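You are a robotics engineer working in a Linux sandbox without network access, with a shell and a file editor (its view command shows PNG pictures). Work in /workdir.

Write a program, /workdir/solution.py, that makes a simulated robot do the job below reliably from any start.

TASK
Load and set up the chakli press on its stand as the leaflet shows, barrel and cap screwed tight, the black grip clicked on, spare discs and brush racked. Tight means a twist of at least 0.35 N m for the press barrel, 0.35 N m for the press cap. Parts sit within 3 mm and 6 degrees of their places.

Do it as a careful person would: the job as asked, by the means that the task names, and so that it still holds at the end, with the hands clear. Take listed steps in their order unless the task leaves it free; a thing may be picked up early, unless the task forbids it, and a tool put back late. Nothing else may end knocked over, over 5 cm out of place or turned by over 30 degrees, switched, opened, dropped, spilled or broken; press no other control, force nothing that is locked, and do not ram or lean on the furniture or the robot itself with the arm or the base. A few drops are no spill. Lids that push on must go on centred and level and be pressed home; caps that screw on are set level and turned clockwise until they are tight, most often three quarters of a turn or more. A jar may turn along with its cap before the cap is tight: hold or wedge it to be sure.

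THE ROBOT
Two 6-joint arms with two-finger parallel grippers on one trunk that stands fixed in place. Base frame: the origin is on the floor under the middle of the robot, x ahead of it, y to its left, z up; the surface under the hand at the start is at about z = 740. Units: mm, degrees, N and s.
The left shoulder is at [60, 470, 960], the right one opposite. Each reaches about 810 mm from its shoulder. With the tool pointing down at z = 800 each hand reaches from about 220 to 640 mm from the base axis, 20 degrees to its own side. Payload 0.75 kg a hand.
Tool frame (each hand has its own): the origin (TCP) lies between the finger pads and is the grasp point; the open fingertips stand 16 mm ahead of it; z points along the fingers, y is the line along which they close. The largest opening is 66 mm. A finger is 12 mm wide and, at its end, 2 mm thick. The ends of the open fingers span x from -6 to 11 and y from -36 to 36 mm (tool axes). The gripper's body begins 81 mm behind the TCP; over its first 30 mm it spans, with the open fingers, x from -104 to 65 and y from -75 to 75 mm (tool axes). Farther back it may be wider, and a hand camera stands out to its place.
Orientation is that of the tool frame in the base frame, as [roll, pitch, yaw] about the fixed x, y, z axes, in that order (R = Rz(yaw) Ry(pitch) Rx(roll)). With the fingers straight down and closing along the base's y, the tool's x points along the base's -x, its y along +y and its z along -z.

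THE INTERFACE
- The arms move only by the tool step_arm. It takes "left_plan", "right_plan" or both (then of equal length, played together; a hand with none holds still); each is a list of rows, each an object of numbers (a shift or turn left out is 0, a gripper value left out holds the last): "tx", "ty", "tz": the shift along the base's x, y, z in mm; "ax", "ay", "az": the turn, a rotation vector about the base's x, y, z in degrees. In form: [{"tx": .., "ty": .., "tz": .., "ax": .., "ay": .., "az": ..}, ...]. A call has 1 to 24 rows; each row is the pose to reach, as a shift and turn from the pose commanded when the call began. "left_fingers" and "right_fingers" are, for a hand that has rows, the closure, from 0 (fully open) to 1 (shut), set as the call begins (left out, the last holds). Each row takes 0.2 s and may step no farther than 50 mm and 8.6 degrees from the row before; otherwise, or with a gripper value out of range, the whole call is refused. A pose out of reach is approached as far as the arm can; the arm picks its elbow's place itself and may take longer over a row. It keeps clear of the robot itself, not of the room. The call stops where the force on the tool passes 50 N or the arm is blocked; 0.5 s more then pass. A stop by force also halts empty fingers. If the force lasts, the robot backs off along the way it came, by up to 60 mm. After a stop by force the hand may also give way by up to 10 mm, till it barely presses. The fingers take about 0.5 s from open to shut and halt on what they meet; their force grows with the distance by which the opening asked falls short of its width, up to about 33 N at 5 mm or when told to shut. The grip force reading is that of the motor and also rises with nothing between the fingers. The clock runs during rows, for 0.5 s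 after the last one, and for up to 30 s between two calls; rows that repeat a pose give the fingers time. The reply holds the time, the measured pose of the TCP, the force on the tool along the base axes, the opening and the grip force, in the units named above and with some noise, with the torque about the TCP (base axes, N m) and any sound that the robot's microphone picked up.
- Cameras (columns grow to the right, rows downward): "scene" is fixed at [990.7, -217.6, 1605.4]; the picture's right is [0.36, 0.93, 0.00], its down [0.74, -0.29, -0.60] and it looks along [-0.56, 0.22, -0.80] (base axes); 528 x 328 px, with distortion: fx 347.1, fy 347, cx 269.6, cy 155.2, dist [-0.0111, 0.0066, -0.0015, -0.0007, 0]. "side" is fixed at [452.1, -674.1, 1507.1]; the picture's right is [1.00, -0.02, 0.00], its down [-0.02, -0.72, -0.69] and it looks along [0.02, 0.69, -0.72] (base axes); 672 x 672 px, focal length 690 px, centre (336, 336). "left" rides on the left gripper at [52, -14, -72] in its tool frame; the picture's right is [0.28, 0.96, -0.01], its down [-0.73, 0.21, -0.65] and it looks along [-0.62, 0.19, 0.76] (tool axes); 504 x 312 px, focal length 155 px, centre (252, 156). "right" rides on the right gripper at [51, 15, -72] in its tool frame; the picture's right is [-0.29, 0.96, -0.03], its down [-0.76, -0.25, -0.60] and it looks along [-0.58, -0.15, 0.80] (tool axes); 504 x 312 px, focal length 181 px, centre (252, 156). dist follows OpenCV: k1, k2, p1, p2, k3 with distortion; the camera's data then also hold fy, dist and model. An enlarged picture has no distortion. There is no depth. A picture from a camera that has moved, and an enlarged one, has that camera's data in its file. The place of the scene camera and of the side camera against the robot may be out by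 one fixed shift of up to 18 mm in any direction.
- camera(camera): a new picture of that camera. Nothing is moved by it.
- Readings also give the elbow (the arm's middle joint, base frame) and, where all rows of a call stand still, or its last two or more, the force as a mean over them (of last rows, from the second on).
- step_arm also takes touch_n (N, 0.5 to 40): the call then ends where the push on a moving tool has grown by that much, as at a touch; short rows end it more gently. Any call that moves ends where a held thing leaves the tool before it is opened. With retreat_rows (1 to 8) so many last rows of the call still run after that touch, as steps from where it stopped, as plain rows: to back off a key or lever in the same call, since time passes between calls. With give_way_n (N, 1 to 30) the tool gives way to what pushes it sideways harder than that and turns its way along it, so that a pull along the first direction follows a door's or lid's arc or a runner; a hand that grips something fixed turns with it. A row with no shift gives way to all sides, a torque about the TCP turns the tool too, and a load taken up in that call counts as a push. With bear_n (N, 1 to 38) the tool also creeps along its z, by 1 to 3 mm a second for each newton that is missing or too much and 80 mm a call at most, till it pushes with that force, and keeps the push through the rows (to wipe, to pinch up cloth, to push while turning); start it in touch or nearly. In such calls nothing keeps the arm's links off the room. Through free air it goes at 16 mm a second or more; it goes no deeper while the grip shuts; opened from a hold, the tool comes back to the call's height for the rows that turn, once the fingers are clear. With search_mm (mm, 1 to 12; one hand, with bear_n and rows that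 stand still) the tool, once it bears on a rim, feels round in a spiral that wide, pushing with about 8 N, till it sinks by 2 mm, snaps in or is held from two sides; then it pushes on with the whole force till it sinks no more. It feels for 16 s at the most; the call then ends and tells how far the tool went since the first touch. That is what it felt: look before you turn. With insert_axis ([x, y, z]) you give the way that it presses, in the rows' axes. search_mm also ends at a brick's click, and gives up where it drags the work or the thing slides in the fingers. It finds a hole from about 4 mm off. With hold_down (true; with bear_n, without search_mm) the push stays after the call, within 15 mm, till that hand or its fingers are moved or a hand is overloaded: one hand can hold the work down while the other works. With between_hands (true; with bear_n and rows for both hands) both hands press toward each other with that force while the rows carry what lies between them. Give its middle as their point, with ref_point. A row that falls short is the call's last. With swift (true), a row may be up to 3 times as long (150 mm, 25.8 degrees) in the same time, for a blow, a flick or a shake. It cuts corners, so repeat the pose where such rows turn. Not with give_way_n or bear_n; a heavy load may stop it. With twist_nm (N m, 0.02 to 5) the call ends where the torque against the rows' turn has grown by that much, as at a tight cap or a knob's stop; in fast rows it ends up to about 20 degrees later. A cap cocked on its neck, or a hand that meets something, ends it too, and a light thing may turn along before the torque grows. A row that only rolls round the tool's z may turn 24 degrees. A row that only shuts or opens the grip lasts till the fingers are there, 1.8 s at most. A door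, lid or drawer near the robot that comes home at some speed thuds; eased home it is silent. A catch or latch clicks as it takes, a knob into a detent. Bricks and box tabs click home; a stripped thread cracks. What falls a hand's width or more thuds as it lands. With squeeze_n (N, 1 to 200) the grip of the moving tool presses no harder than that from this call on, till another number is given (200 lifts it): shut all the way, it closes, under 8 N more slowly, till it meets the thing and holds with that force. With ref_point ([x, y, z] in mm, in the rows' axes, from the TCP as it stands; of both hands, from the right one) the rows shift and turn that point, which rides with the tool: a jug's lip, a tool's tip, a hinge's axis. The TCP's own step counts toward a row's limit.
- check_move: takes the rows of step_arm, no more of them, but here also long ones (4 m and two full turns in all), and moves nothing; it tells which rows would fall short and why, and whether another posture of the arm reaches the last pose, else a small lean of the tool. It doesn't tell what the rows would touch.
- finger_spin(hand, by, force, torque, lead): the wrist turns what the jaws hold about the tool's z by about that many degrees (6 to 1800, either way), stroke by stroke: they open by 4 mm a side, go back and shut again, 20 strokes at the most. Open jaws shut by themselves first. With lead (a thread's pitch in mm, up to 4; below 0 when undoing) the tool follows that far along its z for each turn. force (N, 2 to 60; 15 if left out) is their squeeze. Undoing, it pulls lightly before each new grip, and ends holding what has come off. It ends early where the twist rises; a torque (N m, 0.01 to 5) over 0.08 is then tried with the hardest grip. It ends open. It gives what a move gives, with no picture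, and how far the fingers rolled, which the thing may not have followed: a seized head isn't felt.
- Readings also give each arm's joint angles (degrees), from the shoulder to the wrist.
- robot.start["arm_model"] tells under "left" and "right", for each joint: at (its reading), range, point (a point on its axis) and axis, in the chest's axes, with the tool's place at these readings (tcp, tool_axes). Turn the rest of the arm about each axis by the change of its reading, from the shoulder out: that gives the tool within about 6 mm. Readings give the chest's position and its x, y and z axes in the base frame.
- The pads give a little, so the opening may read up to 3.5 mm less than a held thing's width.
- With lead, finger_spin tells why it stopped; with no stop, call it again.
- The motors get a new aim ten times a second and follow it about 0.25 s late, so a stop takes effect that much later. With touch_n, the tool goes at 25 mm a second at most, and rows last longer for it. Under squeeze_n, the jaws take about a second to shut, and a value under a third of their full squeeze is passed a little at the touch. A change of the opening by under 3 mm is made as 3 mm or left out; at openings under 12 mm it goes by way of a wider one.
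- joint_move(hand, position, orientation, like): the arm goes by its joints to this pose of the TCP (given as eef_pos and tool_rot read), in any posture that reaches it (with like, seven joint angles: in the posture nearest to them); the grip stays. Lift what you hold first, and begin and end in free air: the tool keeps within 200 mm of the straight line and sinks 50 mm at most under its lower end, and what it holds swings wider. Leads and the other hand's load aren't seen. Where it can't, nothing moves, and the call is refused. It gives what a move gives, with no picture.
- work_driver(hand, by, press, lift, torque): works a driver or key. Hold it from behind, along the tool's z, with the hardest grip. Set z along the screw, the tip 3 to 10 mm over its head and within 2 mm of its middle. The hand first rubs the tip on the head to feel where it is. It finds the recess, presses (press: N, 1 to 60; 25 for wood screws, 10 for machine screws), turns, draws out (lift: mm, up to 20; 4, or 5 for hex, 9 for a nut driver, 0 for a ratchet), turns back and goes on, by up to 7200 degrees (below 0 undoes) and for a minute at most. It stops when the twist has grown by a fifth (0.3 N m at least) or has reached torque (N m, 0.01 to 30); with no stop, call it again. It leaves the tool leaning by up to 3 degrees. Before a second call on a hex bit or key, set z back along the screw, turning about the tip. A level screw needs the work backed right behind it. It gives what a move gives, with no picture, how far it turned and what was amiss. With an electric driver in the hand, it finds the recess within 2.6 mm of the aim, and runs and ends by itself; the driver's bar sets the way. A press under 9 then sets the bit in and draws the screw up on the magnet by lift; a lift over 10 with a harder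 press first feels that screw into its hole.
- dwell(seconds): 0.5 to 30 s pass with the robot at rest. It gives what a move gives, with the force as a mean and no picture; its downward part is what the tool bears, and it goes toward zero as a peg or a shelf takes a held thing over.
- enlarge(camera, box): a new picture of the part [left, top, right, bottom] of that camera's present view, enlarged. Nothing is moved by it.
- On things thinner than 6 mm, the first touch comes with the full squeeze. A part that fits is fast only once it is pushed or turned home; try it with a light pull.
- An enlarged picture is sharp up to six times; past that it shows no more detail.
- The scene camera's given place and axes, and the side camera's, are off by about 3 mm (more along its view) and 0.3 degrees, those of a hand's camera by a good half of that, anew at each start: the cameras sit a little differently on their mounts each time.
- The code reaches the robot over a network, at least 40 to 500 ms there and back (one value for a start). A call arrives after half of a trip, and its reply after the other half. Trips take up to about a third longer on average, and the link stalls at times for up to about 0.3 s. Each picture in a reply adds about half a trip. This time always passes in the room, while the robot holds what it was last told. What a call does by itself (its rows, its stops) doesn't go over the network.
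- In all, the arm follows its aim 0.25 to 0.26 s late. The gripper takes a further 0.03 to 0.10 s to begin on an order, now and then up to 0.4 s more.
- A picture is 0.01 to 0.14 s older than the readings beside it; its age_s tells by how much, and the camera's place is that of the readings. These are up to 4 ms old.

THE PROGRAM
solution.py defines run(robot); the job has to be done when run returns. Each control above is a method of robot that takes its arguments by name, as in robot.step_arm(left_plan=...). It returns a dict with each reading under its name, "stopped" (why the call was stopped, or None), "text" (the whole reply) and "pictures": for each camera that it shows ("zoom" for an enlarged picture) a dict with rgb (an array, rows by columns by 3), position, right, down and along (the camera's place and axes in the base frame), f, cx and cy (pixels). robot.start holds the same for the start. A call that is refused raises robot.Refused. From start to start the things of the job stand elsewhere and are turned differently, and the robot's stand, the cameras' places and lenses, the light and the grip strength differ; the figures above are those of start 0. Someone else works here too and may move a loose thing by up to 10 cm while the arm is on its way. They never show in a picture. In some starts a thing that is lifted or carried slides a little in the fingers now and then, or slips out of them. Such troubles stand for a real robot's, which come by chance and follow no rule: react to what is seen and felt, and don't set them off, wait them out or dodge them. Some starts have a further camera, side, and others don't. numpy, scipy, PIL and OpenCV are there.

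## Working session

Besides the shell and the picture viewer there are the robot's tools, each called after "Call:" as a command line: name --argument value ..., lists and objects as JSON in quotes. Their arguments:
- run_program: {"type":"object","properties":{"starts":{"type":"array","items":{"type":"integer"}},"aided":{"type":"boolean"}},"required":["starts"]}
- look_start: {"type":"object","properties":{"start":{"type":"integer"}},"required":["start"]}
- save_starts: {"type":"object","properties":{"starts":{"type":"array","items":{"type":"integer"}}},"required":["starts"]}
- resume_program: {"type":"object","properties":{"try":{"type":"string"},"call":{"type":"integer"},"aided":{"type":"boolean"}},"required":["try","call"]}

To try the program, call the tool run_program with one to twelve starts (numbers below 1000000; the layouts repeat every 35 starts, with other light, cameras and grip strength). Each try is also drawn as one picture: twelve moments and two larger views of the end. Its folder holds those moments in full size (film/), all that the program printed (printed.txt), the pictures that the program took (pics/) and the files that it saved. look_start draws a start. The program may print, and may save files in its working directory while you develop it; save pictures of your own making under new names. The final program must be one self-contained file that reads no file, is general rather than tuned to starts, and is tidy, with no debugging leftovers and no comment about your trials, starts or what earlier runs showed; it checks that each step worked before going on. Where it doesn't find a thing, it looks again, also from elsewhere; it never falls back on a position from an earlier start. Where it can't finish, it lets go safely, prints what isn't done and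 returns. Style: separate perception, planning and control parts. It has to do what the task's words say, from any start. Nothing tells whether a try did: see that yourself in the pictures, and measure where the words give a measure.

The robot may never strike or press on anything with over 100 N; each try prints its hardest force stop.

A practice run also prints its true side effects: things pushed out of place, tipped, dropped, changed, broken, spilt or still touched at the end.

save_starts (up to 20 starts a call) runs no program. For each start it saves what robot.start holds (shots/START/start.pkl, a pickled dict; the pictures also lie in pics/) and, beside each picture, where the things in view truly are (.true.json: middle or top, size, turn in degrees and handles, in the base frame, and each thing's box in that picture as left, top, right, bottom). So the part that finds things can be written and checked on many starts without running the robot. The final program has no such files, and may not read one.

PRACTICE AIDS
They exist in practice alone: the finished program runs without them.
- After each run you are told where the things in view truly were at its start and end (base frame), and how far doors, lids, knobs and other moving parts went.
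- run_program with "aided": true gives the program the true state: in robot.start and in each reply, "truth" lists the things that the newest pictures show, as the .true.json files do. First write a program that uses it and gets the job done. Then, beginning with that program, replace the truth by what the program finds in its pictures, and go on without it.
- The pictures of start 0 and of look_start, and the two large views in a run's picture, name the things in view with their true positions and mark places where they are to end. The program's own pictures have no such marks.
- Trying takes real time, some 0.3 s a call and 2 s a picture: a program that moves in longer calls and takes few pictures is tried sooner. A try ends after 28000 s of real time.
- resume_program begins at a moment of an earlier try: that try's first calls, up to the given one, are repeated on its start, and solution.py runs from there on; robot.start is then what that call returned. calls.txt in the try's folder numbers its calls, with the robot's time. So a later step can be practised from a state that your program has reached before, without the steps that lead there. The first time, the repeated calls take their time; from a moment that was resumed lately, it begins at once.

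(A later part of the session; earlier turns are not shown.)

```bash
cd /workdir && cat src/f_scene.py
```

```text
# ============================================================================ perception: the things on the table

class Part:
    """One thing of the job, at the scale of this press."""

    def __init__(self, kind, scale):
        self.kind, self.name, self.scale = kind, kind.name, scale
        self.shape = kind.shape.scaled(scale)
        corners = self.shape.corners
        self.middle = (corners.min(axis=0) + corners.max(axis=0)) / 2
        self.pose = None
        self.mounted = False    # whether it rides on the stand
        turns = [turn(Z * a) for a in np.arange(0, 360, kind.period or 10)]
        flips = [np.eye(4), turn(X * 180, self.middle)][:1 + kind.reversible]
        self.symmetries = np.array([a @ b for b in flips for a in turns])

    @property
    def centre(self):
        return carry(self.pose, self.middle)

    def resting(self, tilt=0, height=0):
        """Its pose when it lies with this tilt, its middle over the origin."""
        pose = turn(Y * tilt) @ shift(-self.middle)
        return shift(Z * (height - carry(pose, self.shape.corners)[:, 2].min())) @ pose

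    def ways_to_lie(self, tilt, height=0, step=12):
        """Its poses when it lies with this tilt, turned every way in steps of so many degrees."""
        period = (180 if self.kind.reversible else 360) if tilt else self.kind.period
        return [turn(Z * yaw) @ self.resting(tilt, height) for yaw in np.arange(0, period or 1, step)]

    def settled(self, pose, tolerance=3):
        """A pose that is nearly one of rest, made exactly so."""
        for tilt, _ in self.kind.rests:
            for wanted in (tilt, 180 - tilt)[:1 + self.kind.reversible]:
                excess = angle_between(pose[:3, 2], Z) - wanted
                if abs(excess) < tolerance:
                    return turn(unit(np.cross(pose[:3, 2], Z)) * excess, carry(pose, self.middle)) @ pose
        return pose

    def offset(self, pose, other):
        """How far apart two poses of this part are, in mm and in degrees, its symmetries aside."""
        tilt = angle_between(pose[:3, 2], other[:3, 2])
        angle = min(tilt, 180 - tilt) if self.kind.reversible else tilt
        if self.kind.period:
            angle = min(length(difference(alike, other)[3:]) for alike in pose @ self.symmetries)
        return length(carry(pose - other, self.middle)), angle

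    def solids(self):
        return [carry(self.pose, hull.corners) for hull, _ in self.shape.solids]

    def overlaps(self, pose, other, other_pose):
        def reaches_into(a, a_pose, b, b_pose):
            core = a.middle + 0.6 * (np.r_[a.shape.corners, [a.middle]] - a.middle)
            return b.shape.distance(carry(inverse(b_pose) @ a_pose, core)).min() < (8 if a.kind is b.kind else 0)
        return (length(carry(pose, self.middle) - carry(other_pose, other.middle)) < 12
                or reaches_into(self, pose, other, other_pose) or reaches_into(other, other_pose, self, pose))


@dataclass
class Match:
    """Where pictures put a part: `score` is the share of its edges that they bear out, `shown` their length."""
    pose: np.ndarray
    score: float = 0.0
    shown: float = 0.0

    @property
    def good(self):
        return self.score > 0.42 and self.shown > 40

    @property
    def evidence(self):
        return (self.score - 0.4) * np.sqrt(self.shown)


def match(part, pose, views, sigmas, reaches, others=(), play=0.5, axes=np.eye(3)):
    """Fit a part to pictures whose cameras may each be out by `play` mm; `others` may hide it.

    `sigmas` tell how far it may be shifted along, and turned about, the axes.
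    """
    middle = carry(pose, part.middle)

    def placed(x):
        return shift(axes @ x[:3]) @ turn(axes @ x[3:6], middle) @ pose

    def sight(number, view):
        back = inverse(view.pose)
        return Sight(view, part.shape, lambda x: shift([*x[6 + 2 * number:][:2], 0]) @ back @ placed(x),
                     [(other.shape, back @ other.pose, 0.3) for other in others])

    sights = [sight(*numbered) for numbered in enumerate(views)]
    fit = fit_edges(sights, np.r_[sigmas, [play * (len(views) > 1)] * 2 * len(views)], reaches)
    return Match(placed(fit.unknowns), fit.score, fit.counts.sum() * part.shape.spacing)


def match_held(part, view, tool, squash, wobble):
    """Fit a part that is held, perhaps squashed, and may have slid or swung between the pads."""
    flatten = tool @ np.diag([1, squash, 1, 1]) @ inverse(tool)
    view.blockers = [blocker for blocker in view.blockers if blocker[0] is not part.shape]

    def fit_from(pose):
        return match(part, pose, [view], [2, 0.5, 2, wobble, 4, wobble], [4, 2.5, 1.5, 1, 0.7], axes=tool[:3, :3])

    found = fit_from(flatten @ part.pose)
    if found.score < 0.62:
        swung = [turn(tool[:3, 1] * angle, carry(tool, Z * 8)) @ flatten @ part.pose for angle in range(-36, 37, 12)]
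        slid = [shift(s) @ pose for pose in swung for s in likely_shifts(view, part.shape, pose, 10, 1, tool[:3, ::2])]
        found = max([found] + [fit_from(pose) for pose in slid], key=lambda other: other.evidence + (other is found))
    show("held", [Contour(view, part.shape, inverse(view.pose) @ found.pose)], f"{found.score:.2f}")  # DEV
    found.pose = inverse(flatten) @ found.pose
    found.pose = frame(found.pose[:3, 3], found.pose[:3, 1], found.pose[:3, 2])
    return found


def best_views(part, pose, views, count=3):
    """The views that show most of a part."""
    sparse = part.shape.thinned(60)
    shares = []
    for view in views:
        seen_as = inverse(view.pose) @ pose
        contour = Contour(view, sparse, seen_as) if view.contains(view.project(carry(seen_as, part.middle)), -30) else ()
        shares.append(len(contour) and len(contour) / contour.total)
    return [views[i] for i in np.argsort(shares)[::-1][:count] if shares[i] > 0.5]


def search(part, poses, views, spots, step, count):
    """The likeliest places of a part that lies, in one of these poses, somewhere on a grid of spots."""
    sparse = part.shape.thinned(100)
    guesses = [(score, shift(spots[row, column]) @ pose) for pose in poses
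               for score, row, column in summits(vote(views, sparse, pose, spots, step, 160), 3, count)]
    tried, matches = [], []
    for _, pose in sorted(guesses, key=lambda guess: -guess[0]):
        if len(tried) < count and all(length(carry(pose - p, part.middle)) > 2.5 * step
                                      or angle_between(pose[:3, 2], p[:3, 2]) > 30 for p in tried):
            tried.append(pose)
            if chosen := best_views(part, pose, views):
                found = match(part, pose, chosen, [5, 5, 4, 6, 6, 12], [7, 4, 2.5, 1.5], play=1.0)
                found.score -= max(0.0, echo(part, found.pose, chosen) - 0.25)
                matches.append(found)
    return matches


def echo(part, pose, views):
    """How well a part also fits when slid on by its own size: so it does where only a long edge was matched."""
    size, sparse = np.ptp(part.shape.corners, axis=0).max(), part.shape.thinned(100)
    ways = [sign * way for way in (pose[:3, 2], unit(np.cross(pose[:3, 2] + 1e-3 * X, Z))) for sign in (1, -1)]
    supports = [np.concatenate([Contour(view, sparse, inverse(view.pose) @ shift(way * size) @ pose).support(0.9)
                                for view in views]) for way in ways]
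    return max(support.sum() / (len(support) + 10) for support in supports)


def find_board(views, stand, side, top):
    """The board to one side of the stand: the corners of its top."""
    shape = Shape(5).prism(rectangle(-152, 152, -120, 120, -BOARD_HEIGHT), BOARD_HEIGHT)
    spots = grid(340, 580, -100, 100, 8) + [0, stand[1, 3] + side * 280, top]
    guesses = [(score, shift(spots[row, column]) @ turn(Z * yaw)) for yaw in range(-24, 25, 3)
               for score, row, column in summits(vote(views, shape.thinned(150), turn(Z * yaw), spots, 14, 900), 2, 1)]
    boards = []
    for _, pose in sorted(guesses, key=lambda guess: -guess[0])[:4]:
        def placed(x):
            return nudged(pose, [*x[:3], 0, 0, x[3]]) @ np.diag([1 + x[4], 1 + x[5], 1, 1])
        sights = [Sight(view, shape, lambda x, back=inverse(view.pose): back @ placed(x)) for view in views]
        fit = fit_edges(sights, [20, 20, 2, 5, 0.04, 0.04], [20, 12, 6, 3, 2])
        oddness = np.maximum(np.abs(fit.unknowns[4:]) - 0.07, 0).sum()
        boards.append((fit.score - 4 * oddness, carry(placed(fit.unknowns), shape.corners[4:])))
    return max(boards, key=lambda board: board[0])[1]


def find_table_edge(views, height, things):
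    """The table's near edge, as a pose whose x axis points onto the table. `things` are points known to be on it."""
    shape = Shape(8).line(-Y * 400, Y * 400)
    shape.solids.append((Hull(rectangle(1, 2, -400, 400, -2), rectangle(1, 2, -400, 400, -1)), None))
    edges = []
    for yaw in np.arange(-14, 14.1, 0.5):
        pose = turn(Z * yaw)
        nearest = carry(inverse(pose), things)[:, 0].min()
        spots = grid(nearest - 120, nearest + 10, 0, 0, 3) + Z * height
        edges += [(score, shift(spots[row, 0]) @ pose)
                  for score, row, _ in summits(vote(views, shape, pose, spots, 4, 900), 2, 1)]
    score, pose = max(edges, key=lambda edge: edge[0])
    say("table edge", score, pose[0, 3], heading(pose[:, 0]))  # DEV
    return pose if score > 0.55 else shift([things[:, 0].min(), 0, height])


class Scene:
    """What is known of the table and of everything on it."""

    def __init__(self, stand_pose, scale):
        self.scale = scale
        self.stand = Part(STAND, scale)
        self.stand.pose = stand_pose
        self.table = stand_pose[2, 3] - STAND_HEIGHT * scale
        self.parts = [Part(kind, scale) for kind in
                      [DISC] * len(SLOTS) + [RING, STAR, BARREL, DOUGH, PLUNGER, WING, CAP, GRIP, BRUSH]]
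        self.boards, self.holders, self.edge = [], [], None
        self.mirages = []       # (kind, place) of finds that a closer look did not bear out

    def part(self, kind):
        return next(part for part in self.parts if part.kind is kind)

    def known(self, *but):
        return [part for part in [self.stand, *self.parts] if part.pose is not None and part not in but]

    def move_stand(self, pose):
        change = pose @ inverse(self.stand.pose)
        for part in self.known():
            if part.mounted or part is self.stand:
                part.pose = change @ part.pose

    def chart(self, views):
        """Find the boards and the table's edge."""
        self.boards = [find_board(views, self.stand.pose, side, self.table + BOARD_HEIGHT) for side in (1, -1)]
        self.edge = find_table_edge(views, self.table, np.vstack(self.boards + self.stand.solids()))

    def note_holders(self):
        """Mark the room that the rack, blocks and holder take under and beside the parts that came on them."""
        for part in self.known(self.stand):
            radius, height = part.kind.holder
            if radius:
                self.holders.append(polygon(radius, self.table + BOARD_HEIGHT + height, 12, centre=part.centre))

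    def ground(self, spots):
        """The spots, set on the table, on a board or on the stand."""
        spots = spots * [1, 1, 0] + Z * self.table
        for corners, height in zip([self.stand.solids()[0], *self.boards], [STAND_HEIGHT * self.scale] + 2 * [BOARD_HEIGHT]):
            inside = Hull(corners + Z * 50, corners - Z * 50).distance(spots.reshape(-1, 3)) < 0
            spots[inside.reshape(spots.shape[:-1]), 2] = self.table + height
        return spots

    def plausible(self, part, pose):
        """Whether a part could be at a pose: over the table, not sunk into it, and clear of the other parts."""
        centre = carry(pose, part.middle)
        sunk = self.ground(centre[None])[0, 2] - carry(pose, part.shape.corners)[:, 2].min()
        return (carry(inverse(self.edge), centre)[0] > 0 and sunk < 6 + 10 * (part.kind is not DISC)
                and not any(kind is part.kind and length(place - centre) < 10 for kind, place in self.mirages)
                and not any(part.overlaps(pose, other, other.pose) for other in self.known(part)))

    def recognise(self, views, area=(220, 720, -600, 620), step=5):
        """Look in the pictures for the missing parts, first as they usually lie. Returns the doubtful finds."""
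        spots = self.ground(grid(*area, step))
        doubtful = []
        for usual_only, least in ((True, 0.55), (False, 0.45)):
            missing = [part for part in self.parts if part.pose is None]
            offers = []
            for part in {part.name: part for part in missing}.values():
                count = 4 + 5 * sum(other.kind is part.kind for other in self.parts)
                poses = [pose for rest in part.kind.rests[:1 if usual_only else None] for pose in part.ways_to_lie(*rest)]
                offers += [(found, part.kind) for found in search(part, poses, views, spots, step, count)
                           if found.score > least]
            for found, kind in sorted(offers, key=lambda offer: -offer[0].evidence):
                part = next((part for part in missing if part.kind is kind and part.pose is None), None)
                if part and self.plausible(part, found.pose):
                    part.pose = part.settled(found.pose)
                    say("found", part.name, part.centre, part.pose[:3, 2], found.score, found.evidence)  # DEV
                    doubtful += [part] * int(found.evidence < 9)
        return doubtful

    def neighbours(self, part, *but):
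        return [other for other in self.known(part, *but) if length(other.centre - part.centre) < 170]

    def refine(self, part, views, reach=0, sigmas=(3, 3, 2.5, 3, 3, 6)):
        """Fit a part to close pictures, near where it is thought to be."""
        shifts = [np.zeros(3)] + (likely_shifts(views[-1], part.shape, part.pose, reach, 2) if reach else [])
        found = max((match(part, shift(s) @ part.pose, views, sigmas, [4, 2.5, 1.5, 1], self.neighbours(part))
                     for s in shifts), key=lambda found: found.evidence)
        show(part.name, [Contour(views[-1], part.shape, inverse(views[-1].pose) @ found.pose)], f"{found.score:.2f}")  # DEV
        say("  see", part.name, found.score, int(found.shown), carry(found.pose - part.pose, part.middle), difference(found.pose, part.pose)[3:])  # DEV
        return found
```

```bash
cd /workdir && cat src/g_planning.py
```

```text
# ============================================================================ planning

TRUNK = rectangle(0, 195, -700, 700, 880)   # the top of the robot's trunk, with the room that the arms leave round it
ROLLS = (-133, 163)                         # the wrist's roll as a stroke of screwing ends and begins
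COST = operator.attrgetter("cost")


def box_points(x0, x1, y0, y1, z0, z1, step=16):
    axes = [np.linspace(a, b, int((b - a) / step) + 2) for a, b in ((x0, x1), (y0, y1), (z0, z1))]
    points = np.stack(np.meshgrid(*axes), axis=-1).reshape(-1, 3)
    return points[((points == [x0, y0, z0]) | (points == [x1, y1, z1])).any(axis=1)]


@functools.lru_cache(maxsize=80)
def hand_points(gap, side):
    """Points all over a hand with its fingers and camera, in the tool's frame."""
    fingers = [(x, sign * (gap / 2 + y), TIP - back) for sign in (1, -1)
               for back in (0, 5, 10, 16, 23, 31, 40, 50, 60, 70, 85)
               for x in np.linspace(max(-0.6 - 0.36 * back, -26), 30 if back > 50 else 9 + 0.21 * back, 2 + back // 20)
               for y in (0.09 * back, min(1 + 0.44 * back, 29))]
    return np.vstack([fingers, box_points(-39, 39, -79, 79, -108, -77), box_points(-108, -46, -26, 26, -150, -85),
                      box_points(34, 69, -11 * side - 20, -11 * side + 20, -95, -56),
                      box_points(-50, 50, -50, 50, -245, -108, 25)])


class Relief:
    """The height of all that stands on the table, on a grid, spread sideways by each of some margins."""

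    CELL, CORNER, SIZE = 2.0, np.array([60.0, -800.0]), (440, 800)
    MARGINS = (2, 6, 16)

    def __init__(self, scene, *without, more=()):
        self.heights = np.full(self.SIZE, scene.table, np.float32)
        solids = [TRUNK, *scene.boards, *scene.holders, *more]
        solids += [solid for part in scene.known(*without) for solid in part.solids()]
        for corners in sorted(solids, key=lambda corners: corners[:, 2].max()):
            outline = cv2.convexHull(np.stack(self.cells(corners)[::-1], axis=1))
            cv2.fillConvexPoly(self.heights, outline, float(corners[:, 2].max()))
        self.spread = [cv2.dilate(self.heights, self.disk(margin)) for margin in self.MARGINS]
        if scene.boards:
            self.spread[1:] = np.maximum(self.spread[1:], self.leaflet(scene))

    def cells(self, points):
        cells = ((points[..., :2] - self.CORNER) / self.CELL + 0.5).astype(np.int32)
        return cells[..., 0].clip(0, self.SIZE[0] - 1), cells[..., 1].clip(0, self.SIZE[1] - 1)

    def disk(self, radius):
        return cv2.getStructuringElement(cv2.MORPH_ELLIPSE, (2 * round(radius / self.CELL) + 1,) * 2)

    def leaflet(self, scene):
        """A slope that covers the leaflet, which leans back behind the boards."""
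        x, y = np.indices(self.SIZE, np.float32) * self.CELL + self.CORNER[:, None, None]
        foot = np.mean([board[:, 0].max() for board in scene.boards]) + 20
        between = np.abs(y - np.vstack(scene.boards)[:, 1].mean()) < 280
        return scene.table + np.clip(x - foot, 0, 260) * between

    def overlap(self, points, margin):
        """How far each set of points has to rise to be clear of the relief with that margin (an index)."""
        return (self.spread[margin][self.cells(points)] - points[..., 2]).max(axis=-1)

    def crowding(self, points):
        """A cost for each set of points that comes near the relief; endless where it cuts in."""
        tight, near, wide = (self.overlap(points, margin) for margin in range(3))
        return np.where(tight > 0.5, np.inf, np.clip(near + 2, 0, 5) * 0.5 + np.clip(wide + 4, 0, 15) * 0.06)

    def level_spots(self, spots, footprint):
        """Those spots round which the surface is bare and level, over a footprint and a little farther."""
        cells = self.cells(spots[:, None] + footprint)
        high, low = (spread(self.heights, self.disk(10))[cells] for spread in (cv2.dilate, cv2.erode))
        return spots[(high.max(axis=1) - low.min(axis=1) < 0.5) & (np.abs(high[:, 0] - spots[:, 2]) < 2.9)]


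def opening(hold, scale):
    return min(WIDEST, hold.width * scale + (-16 if hold.inside else 12 if hold.flat else 20))


@dataclass
class Move:
    """One pick and place. `grasp` is the tool's pose in the part's frame; a `stopover` is a place on the way."""
    cost: float
    part: Part = None
    arm: object = None
    hold: Hold = None
    grasp: np.ndarray = None
    stopover: np.ndarray = None


class Planner:
    """Chooses arms, holds, stopovers and ways through the air."""

    def __init__(self, scene, arms):
        self.scene, self.arms = scene, arms

    @staticmethod
    def tool_costs(arm, tools, gap, relief):
        """What it costs an arm to bring its tool down to each of these poses."""
        chain = arm.chain
        above = chain.within_reach(shift(Z * 30) @ tools, 5)
        costs = (chain.strain(chain.solve(tools)) + chain.strain(chain.solve(above))) / 2
        costs += (np.degrees(np.arccos(np.clip(-tools[..., 2, 2], -1, 1))) / 45) ** 2
        costs += np.where(np.abs(tools[..., 2, 1]) > 0.52, np.inf, 0)
        able = np.isfinite(costs)
        if relief is not None and able.any():
            costs[able] += relief.crowding(carry_all(tools[able], hand_points(round(gap), arm.side)))
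        return costs

    def hold_costs(self, part, pose, relief):
        """The costs of having a part at a pose, by arm, hold and symmetry of the part."""
        return np.array([[self.tool_costs(arm, pose @ part.symmetries @ hold.tool(part.scale),
                                          opening(hold, part.scale), relief) + hold.cost / 2
                          for hold in part.kind.holds] for arm in self.arms])

    def best_move(self, part, picks, places, stopover=None):
        costs = picks + places.min(axis=-1, keepdims=True)
        arm, hold, symmetry = np.unravel_index(costs.argmin(), costs.shape)
        hold = part.kind.holds[hold]
        return Move(costs.min(), part, self.arms[arm], hold, part.symmetries[symmetry] @ hold.tool(part.scale), stopover)

    def move(self, part, goal):
        """The next move that brings a part to a pose: straight there, to a stopover, or that of a part in its way."""
        relief = Relief(self.scene, part)
        picks, places = (self.hold_costs(part, pose, relief) for pose in (part.pose, goal))
        if not np.isfinite(picks.min()):
            return self.unblocking(part)

        def by_way_of(stopover, obstacles):
            move = self.best_move(part, picks, self.hold_costs(part, shift(Z * 3) @ stopover, obstacles), stopover)
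            if np.isfinite(move.cost):
                may_roll = part.kind is not DISC and stopover[2, 2] < 0.7
                move.cost += self.best_move(part, self.hold_costs(part, stopover, obstacles), places).cost + 3 + 2 * may_roll
            return move

        best = self.best_move(part, picks, places)
        if best.cost > 6:
            for hope in sorted((by_way_of(stopover, None) for stopover in self.stopovers(part, relief)), key=COST):
                if hope.cost < best.cost - 1:
                    best = min(best, by_way_of(hope.stopover, relief), key=COST)
        return best

    def unblocking(self, part):
        """The move that takes away a loose part which keeps the hands from another."""
        loose = [other for other in self.scene.neighbours(part, self.scene.stand) if not other.mounted]
        loose.sort(key=lambda other: length(other.centre - part.centre))
        for count, other in enumerate(loose, 1):
            if np.isfinite(self.hold_costs(part, part.pose, Relief(self.scene, part, *loose[:count])).min()):
                return self.clearing(other, [polygon(130, self.scene.table + 2, centre=part.centre), *other.solids()])
        return Move(np.inf)

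    def clearing(self, part, taken):
        """The move that takes a part to a free place, where some more solids count as taken."""
        picks = self.hold_costs(part, part.pose, Relief(self.scene, part))
        later = Relief(self.scene, part, more=taken)
        return min([Move(np.inf)] + [self.best_move(part, picks, self.hold_costs(part, stopover, later), stopover)
                                     for stopover in self.stopovers(part, later)], key=COST)

    def stroke(self, part, holds):
        """The move that takes a part on its thread so as to turn it far, and by how many degrees it can."""
        options = [(Move(np.inf), 0)]
        for arm in self.arms:
            for hold in holds:
                grasps = part.symmetries[::-1] @ hold.tool(part.scale)
                postures = arm.chain.solve(part.pose @ grasps)
                able = np.isfinite(arm.chain.strain(postures)) & (ROLLS[0] < postures[:, 5]) & (postures[:, 5] < ROLLS[1])
                angles = [10 * (np.roll(able, -i).argmin() - 1) for i in range(len(able))]
                cost = length(part.centre - arm.chain.shoulder) + 5 * angle_between(hold.toward, -Z) - max(angles)
                if max(angles) > 30:
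                    options.append((Move(cost, part, arm, hold, grasps[np.argmax(angles)]), max(angles)))
        return min(options, key=lambda option: option[0].cost)

    def best_alike(self, arm, goal, relief=None):
        """Of the turns that leave a held part the same, the one that suits the hand best at a goal."""
        tools = goal @ arm.load.symmetries @ arm.grasp
        gap, relief = opening(arm.hold, arm.load.scale), relief or Relief(self.scene, arm.load)
        costs = np.min([self.tool_costs(arm, shift(Z * up) @ tools, gap, relief) + up for up in (0, 4)], axis=0)
        costs += np.abs(arm.chain.solve(tools) - arm.q).max(axis=-1) / 300
        return arm.load.symmetries[costs.argmin()] if np.isfinite(costs.min()) else None

    def free_places(self, part, rests, relief):
        """For each pose of rest, places on the table and the boards that have room for a part, the handiest first."""
        scene = self.scene
        spots = scene.ground(grid(250, 580, -420, 420, 12)).reshape(-1, 3)
        spots = spots[spots[:, 2] < scene.table + BOARD_HEIGHT + 1]
        spots = spots[np.argsort(np.abs(spots[:, 1]) + 0.5 * spots[:, 0])]
        for rest in rests:
            outline = carry(rest, part.shape.corners) * [1, 1, 0]
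            outline = outline[ConvexHull(outline[:, :2]).vertices]
            footprint = np.vstack([outline, outline / 2, (outline + np.roll(outline, 1, axis=0)) / 2])
            inland = carry(inverse(scene.edge), spots[:, None] + outline)[..., 0].min(axis=1) > 35
            chosen = []
            for spot in relief.level_spots(spots[inland], footprint):
                if len(chosen) < 12 and all(length(spot - other) > 55 for other in chosen):
                    chosen.append(spot)
                    yield shift(spot) @ rest

    def stopovers(self, part, relief):
        """Free places where a part can be stood, or laid again if it lies: for a spare disc, the empty slots."""
        scene = self.scene
        if part.kind is DISC:
            seats = [scene.stand.pose @ disc_seat(slot, scene.scale) for slot in SLOTS]
            return [seat for seat in seats
                    if all(length(other.centre - carry(seat, part.middle)) > 10 for other in scene.known())]
        tilts = {tilt for tilt, _ in part.kind.rests if not tilt or abs(part.pose[2, 2]) < 0.7}
        return list(self.free_places(part, [rest for tilt in tilts for rest in part.ways_to_lie(tilt, step=45)], relief))

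    def resting_place(self, arm):
        """A free place for a held part, in the pose of rest that the hand can give it with the least tilting."""
        part = arm.load
        relief = Relief(self.scene, part)
        now = angle_between(part.pose[:3, 2], Z)
        for tilt in [*sorted({tilt for tilt, _ in part.kind.rests}, key=lambda tilt: abs(tilt - now)), now]:
            places = self.free_places(part, [turn(Z * yaw) @ part.resting(tilt) for yaw in range(0, 360, 30)], relief)
            for place in sorted(places, key=lambda place: length(place[:3, 3] - arm.pose[:3, 3])):
                if self.best_alike(arm, place, relief) is not None:
                    return place
        return None

    def brace(self, rod, crown):
        """For the click: an arm and its pose to pinch the rod from the side, the other and its pose on the crown."""
        relief = Relief(self.scene, *(self.scene.part(kind) for kind in (PLUNGER, CAP, GRIP)))
        pitches, ways = np.meshgrid([10, 15, 20, 26], np.arange(0, 360, 6))
        pinches = np.array([shift(rod + Z * (3 - 0.2 * (pitch - 10))) @ turn(Z * way) @ turn(X * 180)
                            @ turn(Y * (90 - pitch)) @ shift([0.55, 0, 7 - TIP])
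                            for pitch, way in zip(pitches.flat, ways.flat)])
        presses = np.array([shift(crown) @ turn(Z * way) @ turn(X * lean) @ DOWN @ shift([-4.25, 0, -TIP])
                            for way in ways[:, 0] for lean in range(-30, 31, 6)])
        options = []
        for holder, presser in (self.arms, self.arms[::-1]):
            holding = sum(self.tool_costs(holder, pinches @ shift(-Z * back), WIDEST, relief) for back in (0, 60))
            pinch = pinches[(holding := holding + pitches.ravel() / 4).argmin()]
            pressing = self.tool_costs(presser, presses, 0, relief) + 8 * np.abs(presses[:, 2, 1])
            pressing += (2 * presses[:, :2, 0] + 6 * presses[:, :2, 2]) @ pinch[:2, 2]
            options.append((holding.min() + pressing.min(), holder, pinch, presser, presses[pressing.argmin()]))
        return min(options, key=lambda option: option[0])

    def vantages(self, arm, point):
        """The cost of seeing a point closely from two sides, and the two poses of the tool for it."""
        ways = np.arange(0, 360, 20)
        distances, leans = np.array([(175, 14), (215, 14), (270, 14), (190, 26), (190, 2)]).T
        poses = np.array([[shift(point) @ turn(Z * way) @ turn(-Y * lean) @ DOWN @ shift(-arm.mount[:3, 3] - SIGHT * far)
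                           for far, lean in zip(distances, leans)] for way in ways])
        relief = Relief(self.scene)
        costs = sum(self.tool_costs(arm, shift(-Z * lower) @ poses, arm.gap, relief) for lower in (0, 20))
        costs += distances / 25 + np.abs(leans - 14) / 5 + np.abs(arm.chain.solve(poses) - arm.q).max(axis=-1) / 150
        for part in self.scene.known(self.scene.stand):
            if 30 < length((part.centre - point)[:2]) < 120:
                eyes = carry_all(inverse(part.pose) @ poses[:, 0], arm.mount[None, :3, 3])[:, 0]
                costs += [6 * part.shape.hides(carry(inverse(part.pose), point)[None], eye) for eye in eyes]
        poses, costs = poses[np.arange(len(ways)), costs.argmin(axis=1)], costs.min(axis=1).clip(0, 100)
        pairs = np.add.outer(costs * 1.01, costs) + np.maximum(120 - np.abs(wrap(np.subtract.outer(ways, ways))), 0) / 8
        return pairs.min(), [poses[i] for i in np.unravel_index(pairs.argmin(), pairs.shape) if costs[i] < 100]

    def lookout(self, arm, parts):
        """A pose near its own from which a hand sees enough of some parts, past what it holds."""
        def shown(tool, part):
            lens = arm.seat(copy.copy(arm.lens), tool)
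            back = inverse(lens.pose)
            others = [(other.shape, back @ other.pose, 0.8) for other in self.scene.neighbours(part, arm.load)]
            return len(Contour(lens, part.shape, back @ part.pose, others)) / (100 if part.kind is STAND else 50)

        def cost(aside):
            tool = shift(aside) @ arm.pose
            lack = sum(max(0.0, 1 - shown(tool, part)) for part in parts)
            return lack + length(aside) / 350 + (arm.chain.strain(arm.chain.solve(tool)) / 40 if aside.any() else 0)

        return shift(min(np.r_[[0 * Z], polygon(40, 15, 8), polygon(75, 25, 8)], key=cost)) @ arm.pose

    def stand_cost(self, pose):
        """How badly the stand stands for the work: one hand must come straight over the press, the other near it."""
        def distances(point):
            return [length((carry(pose, point * self.scene.scale) - arm.chain.shoulder)[:2]) for arm in self.arms]
        near, far = sorted(distances(POCKET))
        cost = (max(near - 525, 0) / 12) ** 2 + (max(far - 570, 0) / 35) ** 2
        for part, slot in zip(self.scene.parts, SLOTS):
            cost += (max(distances(slot)[int(part.centre[1] * self.arms[0].side < 0)] - 570, 0) / 80) ** 2
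            cost += (max(TRUNK[:, 0].max() + 95 - carry(pose, slot * self.scene.scale)[0], 0) / 6) ** 2
        return cost

    def stand_shift(self):
        """The best shift of the stand along the table, and the loose parts that have to make way for it."""
        scene = self.scene
        loose = [part for part in scene.known(scene.stand) if not part.mounted]
        x, y = STAND_HALF * scene.scale
        rim = carry(scene.stand.pose, box_points(-x, x, -y, y, 0, 0, 10))
        relief = Relief(scene, *scene.known())
        room = cv2.distanceTransform((relief.heights < scene.table + 1).astype(np.uint8), cv2.DIST_L2, 5) * relief.CELL
        options = [(self.stand_cost(scene.stand.pose) - 2, np.zeros(3), [])]
        for move in grid(-260, 20, -140, 140, 10).reshape(-1, 3):
            way = rim + np.linspace(0, 1, 12)[:, None, None] * move
            gaps = room[relief.cells(way)].min(axis=1)
            if gaps.min() < min(gaps[0] - 1, 10) or carry(inverse(scene.edge), way[-1])[:, 0].min() < 12:
                continue
            swept = Hull(way[0] + Z * 200, way[-1] + Z * 200, way[0] - Z * 50, way[-1] - Z * 50)
            blockers = [part for part in loose if swept.distance(np.vstack(part.solids())).min() < 5]
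            cost = self.stand_cost(shift(move) @ scene.stand.pose) + length(move) / 70 + 4 * len(blockers)
            options.append((cost + 12 / (gaps[-1] + 1), move, blockers))
        _, move, blockers = min(options, key=lambda option: option[0])
        later = Relief(scene, *scene.known(), more=self.room_for_press(move))
        return move, blockers + [part for part in loose
                                 if self.hold_costs(part, part.pose, later).min() > 9 > self.hold_costs(part, part.pose, relief).min()]

    def room_for_press(self, move):
        """What the stand sweeps in a shift, and what stands on it there in the end."""
        stand, (x, y, _) = self.scene.stand, POCKET
        solids = [rectangle(-72, 72, 22, 70, 32), polygon(31, 160, 12, centre=POCKET),
                  rectangle(x - 62, x + 62, y - 9, y + 9, 78)]
        top = stand.solids()[0]
        return [np.r_[top, top + move], *(carry(stand.pose, solid * stand.scale) + move for solid in solids)]

    def route(self, arm, goal, clearance=14):
        """Postures that lead an arm to a pose: up as far as needed, across by the joints, and down."""
        chain = arm.chain
        ends = np.array([arm.q, chain.solve(goal)])
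        postures = np.linspace(*ends, int(np.abs(np.diff(ends, axis=0) / [1.5, 2, 2, 4, 3, 6]).max()) + 2)
        poses = chain.pose(postures)
        points = hand_points(round(arm.gap), arm.side)
        if arm.load:
            points = np.r_[points, carry(inverse(arm.grasp), arm.load.shape.thinned(150).creases[:, :3])]
        lifts = Relief(self.scene, arm.load).overlap(carry_all(poses, points), 2) + clearance
        if not arm.load:
            from_ends = np.linalg.norm(poses[:, None, :2, 3] - poses[[0, -1], :2, 3], axis=-1).min(axis=1)
            lifts = np.maximum(lifts, self.scene.table + np.minimum(60 + 2 * from_ends, 135) - poses[:, 2, 3])
        apart = np.abs(np.subtract.outer(*[np.arange(len(lifts))] * 2))
        poses[:, 2, 3] += np.maximum((lifts - 6 * np.maximum(apart - 2, 0)).max(axis=1), 0)
        lifted = chain.solve(chain.within_reach(poses, 22))
        lifted = np.clip(postures + wrap(lifted - postures), chain.low + 3, chain.high - 3)
        return np.vstack([straight(chain, arm.pose, poses[0]), lifted, straight(chain, poses[-1], goal)])


def disc_seat(slot, scale):
    return shift((slot + Z * 9) * scale) @ turn(Y * 90) @ shift(-Z * 1.2 * scale)


DOWN = turn(Y * 180)
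SIGHT = turn(-Y * 13)[:3, 2]    # in the tool's frame, the middle of the hand camera's free view


def viewpoint(arm, point, distance, yaw=0.0, lean=0.0):
    """A pose of the tool from which its camera sees a point; it leans outward as far as the arm's reach asks."""
    outward = turn(Z * heading(point - arm.chain.shoulder))
    poses = np.array([shift(point) @ outward @ turn(-Y * (lean + more)) @ turn(Z * yaw) @ DOWN
                      @ shift(-arm.mount[:3, 3] - SIGHT * distance) for more in range(-15, 70, 3)])
    costs = arm.chain.strain(arm.chain.solve(poses)) + np.abs(np.arange(-15, 70, 3)) / 6
    return poses[costs.argmin()] if np.isfinite(costs.min()) else None


def parking(arm):
    outward = turn(Z * 20 * arm.side)
    return shift(arm.chain.shoulder + carry(outward, [300, 0, 40])) @ outward @ DOWN


def backed_off(arm, tool, distance):
    """A pose of the tool drawn back from another, between straight up and straight back."""
    return arm.chain.within_reach(shift(unit(0.5 * Z - tool[:3, 2]) * distance) @ tool, 24)
```

```bash
cd /workdir && cat src/h_control.py src/i_looking.py
```

```text
# ============================================================================ control

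ROW_TIME = 0.2
ROW_KEYS = ("tx", "ty", "tz", "ax", "ay", "az")
STIFFNESS = np.array([1.2, 4.5, 4.5, 1.3, 4.5, 0.17])   # N m for each degree that a joint trails its command


class Mishap(Exception):
    """Something went otherwise than planned; the step can be tried again."""


class Stuck(Exception):
    """The job cannot go on."""


class Lag:
    """Learns how far each joint stays behind its command: by its load and by the way that it last turned."""

    def __init__(self):
        # per joint: constant, times load, times direction, times direction and load
        self.terms = np.array([[0, 0, 0.12, 0], [0, -0.13, 0.28, 0.056], [0, -0.10, 0, 0.07],
                               [0, -0.8, 0, 0], [0, -0.55, 0.11, 0], [0, 0, 0.08, 0]], float)
        self.spread = np.array([np.diag([0.08, s, 0.08, s]) ** 2 for s in (0, 0.02, 0.02, 0.3, 0.2, 0.3)])

    @staticmethod
    def features(load, direction):
        return np.stack([np.ones_like(load), load, direction, direction * np.abs(load)], axis=-1)

    def predict(self, load, direction):
        return (self.features(load, direction) * self.terms).sum(axis=-1)

    def learn(self, load, direction, lag, joints):
        for j in joints:
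            f = self.features(load, direction)[j]
            self.spread[j] += np.diag([0.004, 0, 0.004, 0]) ** 2
            gain = self.spread[j] @ f / (f @ self.spread[j] @ f + 0.22 ** 2)
            self.terms[j] += gain * (lag[j] - f @ self.terms[j])
            self.spread[j] -= np.outer(gain, f @ self.spread[j])


class Arm:
    """One arm with its gripper and camera. Postures and poses are the true ones, as far as calibration knows."""

    def __init__(self, robot, name):
        self.robot, self.name = robot, name
        self.chain = Chain(robot.start["arm_model"][name], robot.start[f"{name}_eef_pos"])
        self.side = np.sign(self.chain.shoulder[1])
        self.offsets = np.zeros(6)
        self.read(robot.start)
        self.lens = View(robot.start["pictures"][name])
        self.mount = inverse(self.pose) @ self.lens.pose
        self.command = self.measured
        self.command_known = False
        self.direction = np.zeros(6)
        self.lag = Lag()
        self.snapped = False            # whether a snap has been heard since this was last cleared
        self.load = self.hold = None    # the part in the hand, and how it was taken
        self.grasp = None               # the tool's pose in that part's frame

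    def read(self, reply):
        def value(key):
            return np.array(reply[f"{self.name}_{key}"], float)
        q = value("joint angles")[JOINTS] * self.chain.signs
        roll, pitch, yaw = value("tool_rot")
        pose = shift(value("eef_pos")) @ turn(Z * yaw) @ turn(Y * pitch) @ turn(X * roll)
        miss = np.r_[difference(pose, self.chain.pose(q)), np.zeros(6)]
        weights = np.repeat([0.4, 1, 1], [3, 3, 6])
        slopes = np.r_[self.chain.jacobian(q), np.eye(6)] * weights[:, None]
        self.measured = q + np.linalg.lstsq(slopes, miss * weights, rcond=None)[0]
        self.gap, self.force, self.torque = float(value("finger_gap")), value("ft_force"), value("ft_torque")

    @property
    def q(self):
        return self.measured + self.offsets

    @property
    def pose(self):
        return self.chain.pose(self.q)

    def call(self, control, **arguments):
        try:
            reply = getattr(self.robot, control)(**arguments)
        except self.robot.Refused as refusal:
            raise Mishap(f"the {self.name} arm refused a move: {refusal}") from None
        self.read(reply)
        self.snapped |= "snap" in reply["text"].partition("heard")[2]
        return reply

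    def send(self, commands, **options):
        """Run one row for each commanded posture."""
        for batch in np.array_split(commands, -(-len(commands) // 24)):
            start = self.chain.pose(self.command)
            rows = [dict(zip(ROW_KEYS, difference(pose, start).round(3).tolist())) for pose in self.chain.pose(batch)]
            reply = self.call("step_arm", **{f"{self.name}_plan": rows}, **options)
            self.command = batch[-1]
            if reply["stopped"]:
                self.forget_command()
                if "twist_nm" not in options:
                    raise Mishap(f"the {self.name} arm was stopped: {reply['stopped']}")
                break
        return reply

    def forget_command(self):
        """After the robot has set the command by itself, take it to be where the arm rests."""
        self.direction = np.zeros(6)
        self.command = self.commands_for(self.q, self.direction)
        self.command_known = False

    def commands_for(self, postures, directions):
        return postures - self.offsets + self.lag.predict(self.chain.weight_torques(postures), directions)

    def follow(self, path, speed, rest=1, learn=True, force=None, **options):
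        """Move through postures that lie close together, easing in and out, perhaps exerting a force."""
        before = self.q
        postures = timed(self.chain, np.vstack([before, path]), speed)
        directions = []
        for step in np.diff(np.vstack([before, postures]), axis=0):
            self.direction = np.where(np.abs(step) > 0.04 / len(postures), np.sign(step), self.direction)
            directions.append(self.direction)
        commands = self.commands_for(postures, np.array(directions))
        if force is not None:
            commands, learn = commands + self.chain.torques(postures[-1], force) / STIFFNESS, False
        reply = self.send(short_steps(self.chain, [self.command, *commands, *[commands[-1]] * rest]), **options)
        note("lag", self.name, self.q, self.direction, self.command - self.measured, postures[-1], self.q - before, speed, self.command_known and learn)  # DEV
        if np.abs(self.q - postures[-1]).max() > 3.5:
            self.command_known = False
        if learn and self.command_known:
            moved = np.flatnonzero((self.q - before) * self.direction > 0.08)
            self.lag.learn(self.chain.weight_torques(self.q), self.direction, self.command - self.measured, moved)
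        return reply

    def jump(self, q):
        """Go to a posture in free air by the joints, which also tells where the command stands."""
        self.direction = np.sign(q - self.q)
        command = self.commands_for(q, self.direction)
        m = self.chain.pose(command)
        angles = np.degrees([np.arctan2(m[2, 1], m[2, 2]), -np.arcsin(m[2, 0]), np.arctan2(m[1, 0], m[0, 0])])
        like = np.insert(command * self.chain.signs, 2, 0)
        reply = self.call("joint_move", hand=self.name, position=m[:3, 3].tolist(), orientation=angles.tolist(),
                          like=like.tolist())
        self.command, self.command_known = command, not reply["stopped"]

    def line_to(self, pose, speed, **options):
        return self.follow(straight(self.chain, self.pose, pose), speed, **options)

    def exert(self, pose, push=0.0, twist=0.0):
        """Push down (N) and twist clockwise (N m) on what keeps the tool at a pose; with neither, relax there."""
        q, self.direction = self.chain.solve(pose), np.zeros(6)
        command = self.commands_for(q, self.direction) + self.chain.torques(q, -Z * push, -Z * twist) / STIFFNESS
        return self.send(short_steps(self.chain, [self.command, (self.command + command) / 2, command]))

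    def look(self, points=None, margin=0):
        """A picture by the hand's camera, enlarged to what lies within a margin (mm) of some points."""
        camera, size = self.pose @ self.mount, self.lens.size
        middle, half = size / 2, size / 2
        if points is not None:
            seen = carry(inverse(camera), np.reshape(points, (-1, 3)))
            pixels = self.lens.project(np.r_[seen + (X + Y) * margin, seen - (X + Y) * margin]).clip(0, size)
            half = size / 2 * max((np.ptp(pixels, axis=0) / size).max(), 1 / 5)
            middle = np.clip((pixels.min(axis=0) + pixels.max(axis=0)) / 2, half, size - half)
        box = np.r_[middle - half, middle + half].round().astype(int).tolist()
        view = View(self.robot.enlarge(camera=self.name, box=box)["pictures"]["zoom"])
        view.joints = self.measured
        if self.load:
            self.load.pose = self.pose @ inverse(self.grasp)
        return self.seat(view, self.pose)

    def seat(self, view, tool):
        """Give a picture the pose of this arm's camera for a pose of the tool, with all that the hand hides."""
        view.pose = tool @ self.mount
        view.blockers = [(fingers_shape(round(self.gap)), inverse(self.mount), 1.0)]
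        if self.load:
            view.blockers.append((self.load.shape, inverse(self.grasp @ self.mount), 1.0))
        return view

    def set_gap(self, gap, rows=2, **options):
        closure = float(np.clip(1 - gap / WIDEST, 0, 1))
        return self.send(np.tile(self.command, (rows, 1)), **{f"{self.name}_fingers": closure}, **options)

    def widen(self, gap):
        """Open the fingers in the least steps that they make, so that they strike nothing hard."""
        for step in np.linspace(self.gap, gap, max(1, int((gap - self.gap) / 3.2)) + 1)[1:]:
            self.set_gap(step, rows=2)


def straight(chain, start, end):
    """Postures along the straight way between two poses."""
    six = difference(end, start)
    count = int(max(length(six[:3]) / 8, length(six[3:]) / 4)) + 1
    return chain.solve(chain.within_reach([nudged(start, six * (i + 1) / count) for i in range(count)], 18))


def row_lengths(chain, postures, longest, widest):
    """The steps between postures, counted in rows of the given length (mm) and turn (degrees)."""
    poses = chain.pose(postures)
    steps = np.array([difference(b, a) for a, b in zip(poses, poses[1:])])
    return np.maximum(np.linalg.norm(steps[:, :3], axis=1) / longest, np.linalg.norm(steps[:, 3:], axis=1) / widest)


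def timed(chain, path, speed):
    """One posture for each row along a path, at this speed (mm/s) between a slow start and a slow end."""
    lengths = row_lengths(chain, path, speed * ROW_TIME, min(7.0, speed / 8))
    marks = np.r_[0, np.cumsum(np.maximum(lengths, np.abs(np.diff(path, axis=0)).max(axis=1) / 10) + 1e-9)]
    rows = np.arange(int(marks[-1] + min(2.2, 2.5 * marks[-1])) + 1)
    pace = np.minimum(1, np.minimum((rows + 1) / 2, (rows[::-1] + 0.5) / 3.2))
    return np.array([np.interp(np.cumsum(pace) / pace.sum() * marks[-1], marks, joint) for joint in path.T]).T


def short_steps(chain, commands):
    """The commands after the first, with more put in where a row would step too far."""
    commands = np.array(commands)
    counts = row_lengths(chain, commands, 48, 8.3).astype(int) + 1
    return np.vstack([np.linspace(a, b, n + 1)[1:] for a, b, n in zip(commands, commands[1:], counts)])


# ============================================================================ control: moving and looking

class Scout:
    """Moves the hands through free air and keeps the scene up to date with their cameras."""

    def __init__(self, robot):
        self.arms = [Arm(robot, name) for name in ("left", "right")]
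        self.scene = self.planner = self.active = None

    def travel(self, arm, goal, speed=200):
        """Bring a tool to a pose, with the other arm out of the way."""
        if self.active is not arm:
            self.park()
            arm.jump(arm.chain.solve(parking(arm)))     # a stop of either arm resets the commands of both
            self.active = arm
        path = self.planner.route(arm, goal) if self.planner else np.linspace(arm.q, arm.chain.solve(goal), 20)
        arm.follow(path, speed)
        if not arm.command_known or length((arm.pose - goal)[:3, 3]) > 9:
            say("resync", arm.command_known, difference(arm.pose, goal))  # DEV
            arm.jump(path[-1])

    def park(self):
        if self.active:
            self.travel(self.active, parking(self.active))
            self.active = None

    def view_from(self, arm, pose, points=None, margin=0):
        self.travel(arm, pose)
        return arm.look(points, margin)

    def get_bearings(self):
        """Calibrate both arms on the stand, then find everything else."""
        for arm in self.arms:
            arm.jump(arm.chain.solve(parking(arm)))
        for _ in range(3):
            calibration = Calibration(self.arms)
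            if all(self.calibrate(arm, calibration) for arm in self.arms):
                break
        else:
            raise Stuck("the stand was not found")
        note("cal", calibration.stand, calibration.scale, {a.name: (a.offsets, a.mount) for a in self.arms})  # DEV
        views = self.survey()
        self.scene = Scene(calibration.stand, calibration.scale)
        self.scene.chart(views)
        self.planner = Planner(self.scene, self.arms)
        note("survey", None)  # DEV
        if not self.recognise(views):
            self.find_missing()
        self.scene.note_holders()
        note("scene", self.scene.boards, self.scene.edge, [p.pose for p in self.scene.parts])  # DEV

    def calibrate(self, arm, calibration):
        def add_view(point, distance, yaw, lean, margin):
            pose = viewpoint(arm, point, distance, yaw, lean)
            if pose is not None:
                calibration.add_stand(arm, self.view_from(arm, pose, point, margin))

        self.travel(arm, shift([480, arm.side * 400, 930]) @ DOWN)
        views = []
        for gap in (20, WIDEST):
            arm.set_gap(gap)
            views.append(arm.look(arm.pose[:3, 3], gap / 2 + 14))
        calibration.add_fingers(arm, views)
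        for y, yaw in ((0, 40), (120, 0), (-120, 70)):
            if calibration.stand is None:
                add_view(np.array([460, y, TABLE_ROUGHLY]), 380, yaw * arm.side, 0, 190)
        if calibration.stand is None:
            return False
        for station in ((400, 0, 40), (260, 0, 0), (240, 80, 0), (240, 155, 0), (230, 0, 30), (240, -80, 0), (240, -155, 0)):
            add_view(calibration.stand[:3, 3], *station, 115)
        return calibration.review(arm)

    def survey(self, yaw=0):
        """Pictures of the whole table from above."""
        views = []
        for arm in sorted(self.arms, key=lambda arm: arm is not self.active):
            for y, rows in ((140, (280, 400, 520, 640)), (420, (640, 520, 400, 280))):
                for x in rows:
                    spot = np.array([x, y * arm.side, TABLE_ROUGHLY + 20])
                    pose = viewpoint(arm, spot, 360, yaw - heading(spot - arm.chain.shoulder))
                    if pose is not None:
                        views.append(self.view_from(arm, pose, spot, 135))
        return views

    def handier(self, point, bonus=0):
        """The arm that is nearer to a point, with a bonus (mm) for the one that is at work."""
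        if self.active and self.active.load:
            return self.active
        return min(self.arms, key=lambda arm: length(point - arm.chain.shoulder) - bonus * (arm is self.active))

    def inspect(self, *parts):
        """See the stand, and parts on it from two sides. Tells whether they all show about where they should."""
        scene, centre = self.scene, parts[0].centre
        options = [(*self.planner.vantages(arm, centre), arm) for arm in self.arms]
        _, poses, arm = min(options, key=lambda option: option[0] - 12 * (option[2] is self.active))
        views = []
        for pose in poses:
            self.travel(arm, pose)
            if not views and not self.check_stand(arm):
                raise Mishap("the stand has moved")
            views.append([arm.look(np.vstack(part.solids()), 8) for part in parts])
        for part, own in zip(parts, zip(*views)):
            found = scene.refine(part, own)
            if not found.good:
                return False
            part.pose = found.pose
        return bool(views)

    def views_of(self, point, distance, stations, margin):
        """Pictures of a point from several (yaw, lean)."""
        arm = self.handier(point, 120)
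        poses = [viewpoint(arm, point, distance, *station) for station in stations]
        return [self.view_from(arm, pose, point, margin) for pose in poses if pose is not None]

    def recognise(self, views, **area):
        """Find missing parts in pictures, with a closer look at doubtful finds. Tells whether none is missing now."""
        scene = self.scene
        scene.mirages = []
        for _ in range(4):
            known_mirages = len(scene.mirages)
            for part in sorted(scene.recognise(views, **area), key=lambda part: part.centre[1]):
                close = self.views_of(part.centre, 220, [(0, 0), (70, 25)], 60)
                found = scene.refine(part, close, 8) if close else Match(part.pose)
                if found.good and self.scene.plausible(part, found.pose):
                    part.pose = part.settled(found.pose)
                else:
                    scene.mirages.append((part.kind, part.centre))
                    part.pose = None
            if len(scene.mirages) == known_mirages:
                break
        return all(part.pose is not None for part in scene.parts)

    def find_missing(self, near=None):
        """Search for the parts whose place is not known: round a point first, then all over the table."""
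        if near is not None:
            x, y = near[:2]
            views = [view for step in ((-70, 0), (0, 70), (70, 0), (0, -70)) for view in
                     self.views_of(np.array([x + step[0], y + step[1], self.scene.table + 20]), 330, [(0, 0)], 130)]
            if self.recognise(views, area=(x - 160, x + 160, y - 160, y + 160)):
                return
        for yaw in (40, -40):
            if self.recognise(self.survey(yaw)):
                return
        raise Stuck("not found: " + ", ".join(part.name for part in self.scene.parts if part.pose is None))

    def refind(self, part, near=None):
        near = part.centre if near is None else near
        part.pose, part.mounted = None, False
        self.find_missing(near)

    def see_stand(self, view, reach):
        """Bring the stand's pose up to date from a picture. Tells whether it showed there."""
        scene = self.scene
        blockers = [(part.shape, part.pose) for part in scene.neighbours(scene.stand)]
        pose, fit = fit_in_view(view, scene.stand.shape, scene.stand.pose, [reach, reach, 1.5, 0, 0, reach / 2],
                                reach, blockers)
        show("stand", [Contour(view, scene.stand.shape, inverse(view.pose) @ pose, [(s, inverse(view.pose) @ p, .8) for s, p in blockers])], f"{fit.score:.2f}")  # DEV
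        say("  see stand", fit.score, fit.counts, fit.unknowns[[0, 1, 2, 5]])  # DEV
        if fit.score < 0.5 or fit.counts[0] < 50:
            return False
        scene.move_stand(pose)
        return True

    def check_stand(self, arm):
        """See the stand from where a hand is, else from farther off. Tells whether it is about where it was."""
        stand, before, here = self.scene.stand, self.scene.stand.pose, arm.pose
        if not self.see_stand(arm.look(np.vstack(stand.solids())), 8):
            self.refind_stand()
            self.travel(arm, here)
        return stand.offset(stand.pose, before)[0] < 10

    def refind_stand(self):
        scene = self.scene
        for station in ((0, 0), (70, 10), (-70, 10)):
            for view in self.views_of(scene.stand.pose[:3, 3], 380, [station], 190):
                if self.see_stand(view, 25):
                    return
                pose, fit = spot_stand(view, scene.stand.shape)
                if fit.score > 0.6:
                    scene.move_stand(shift([*pose[:2, 3], scene.stand.pose[2, 3]]) @ turn(Z * heading(pose[:, 0])))
                    if self.see_stand(view, 25):
                        return
        raise Stuck("the stand was not found")
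```

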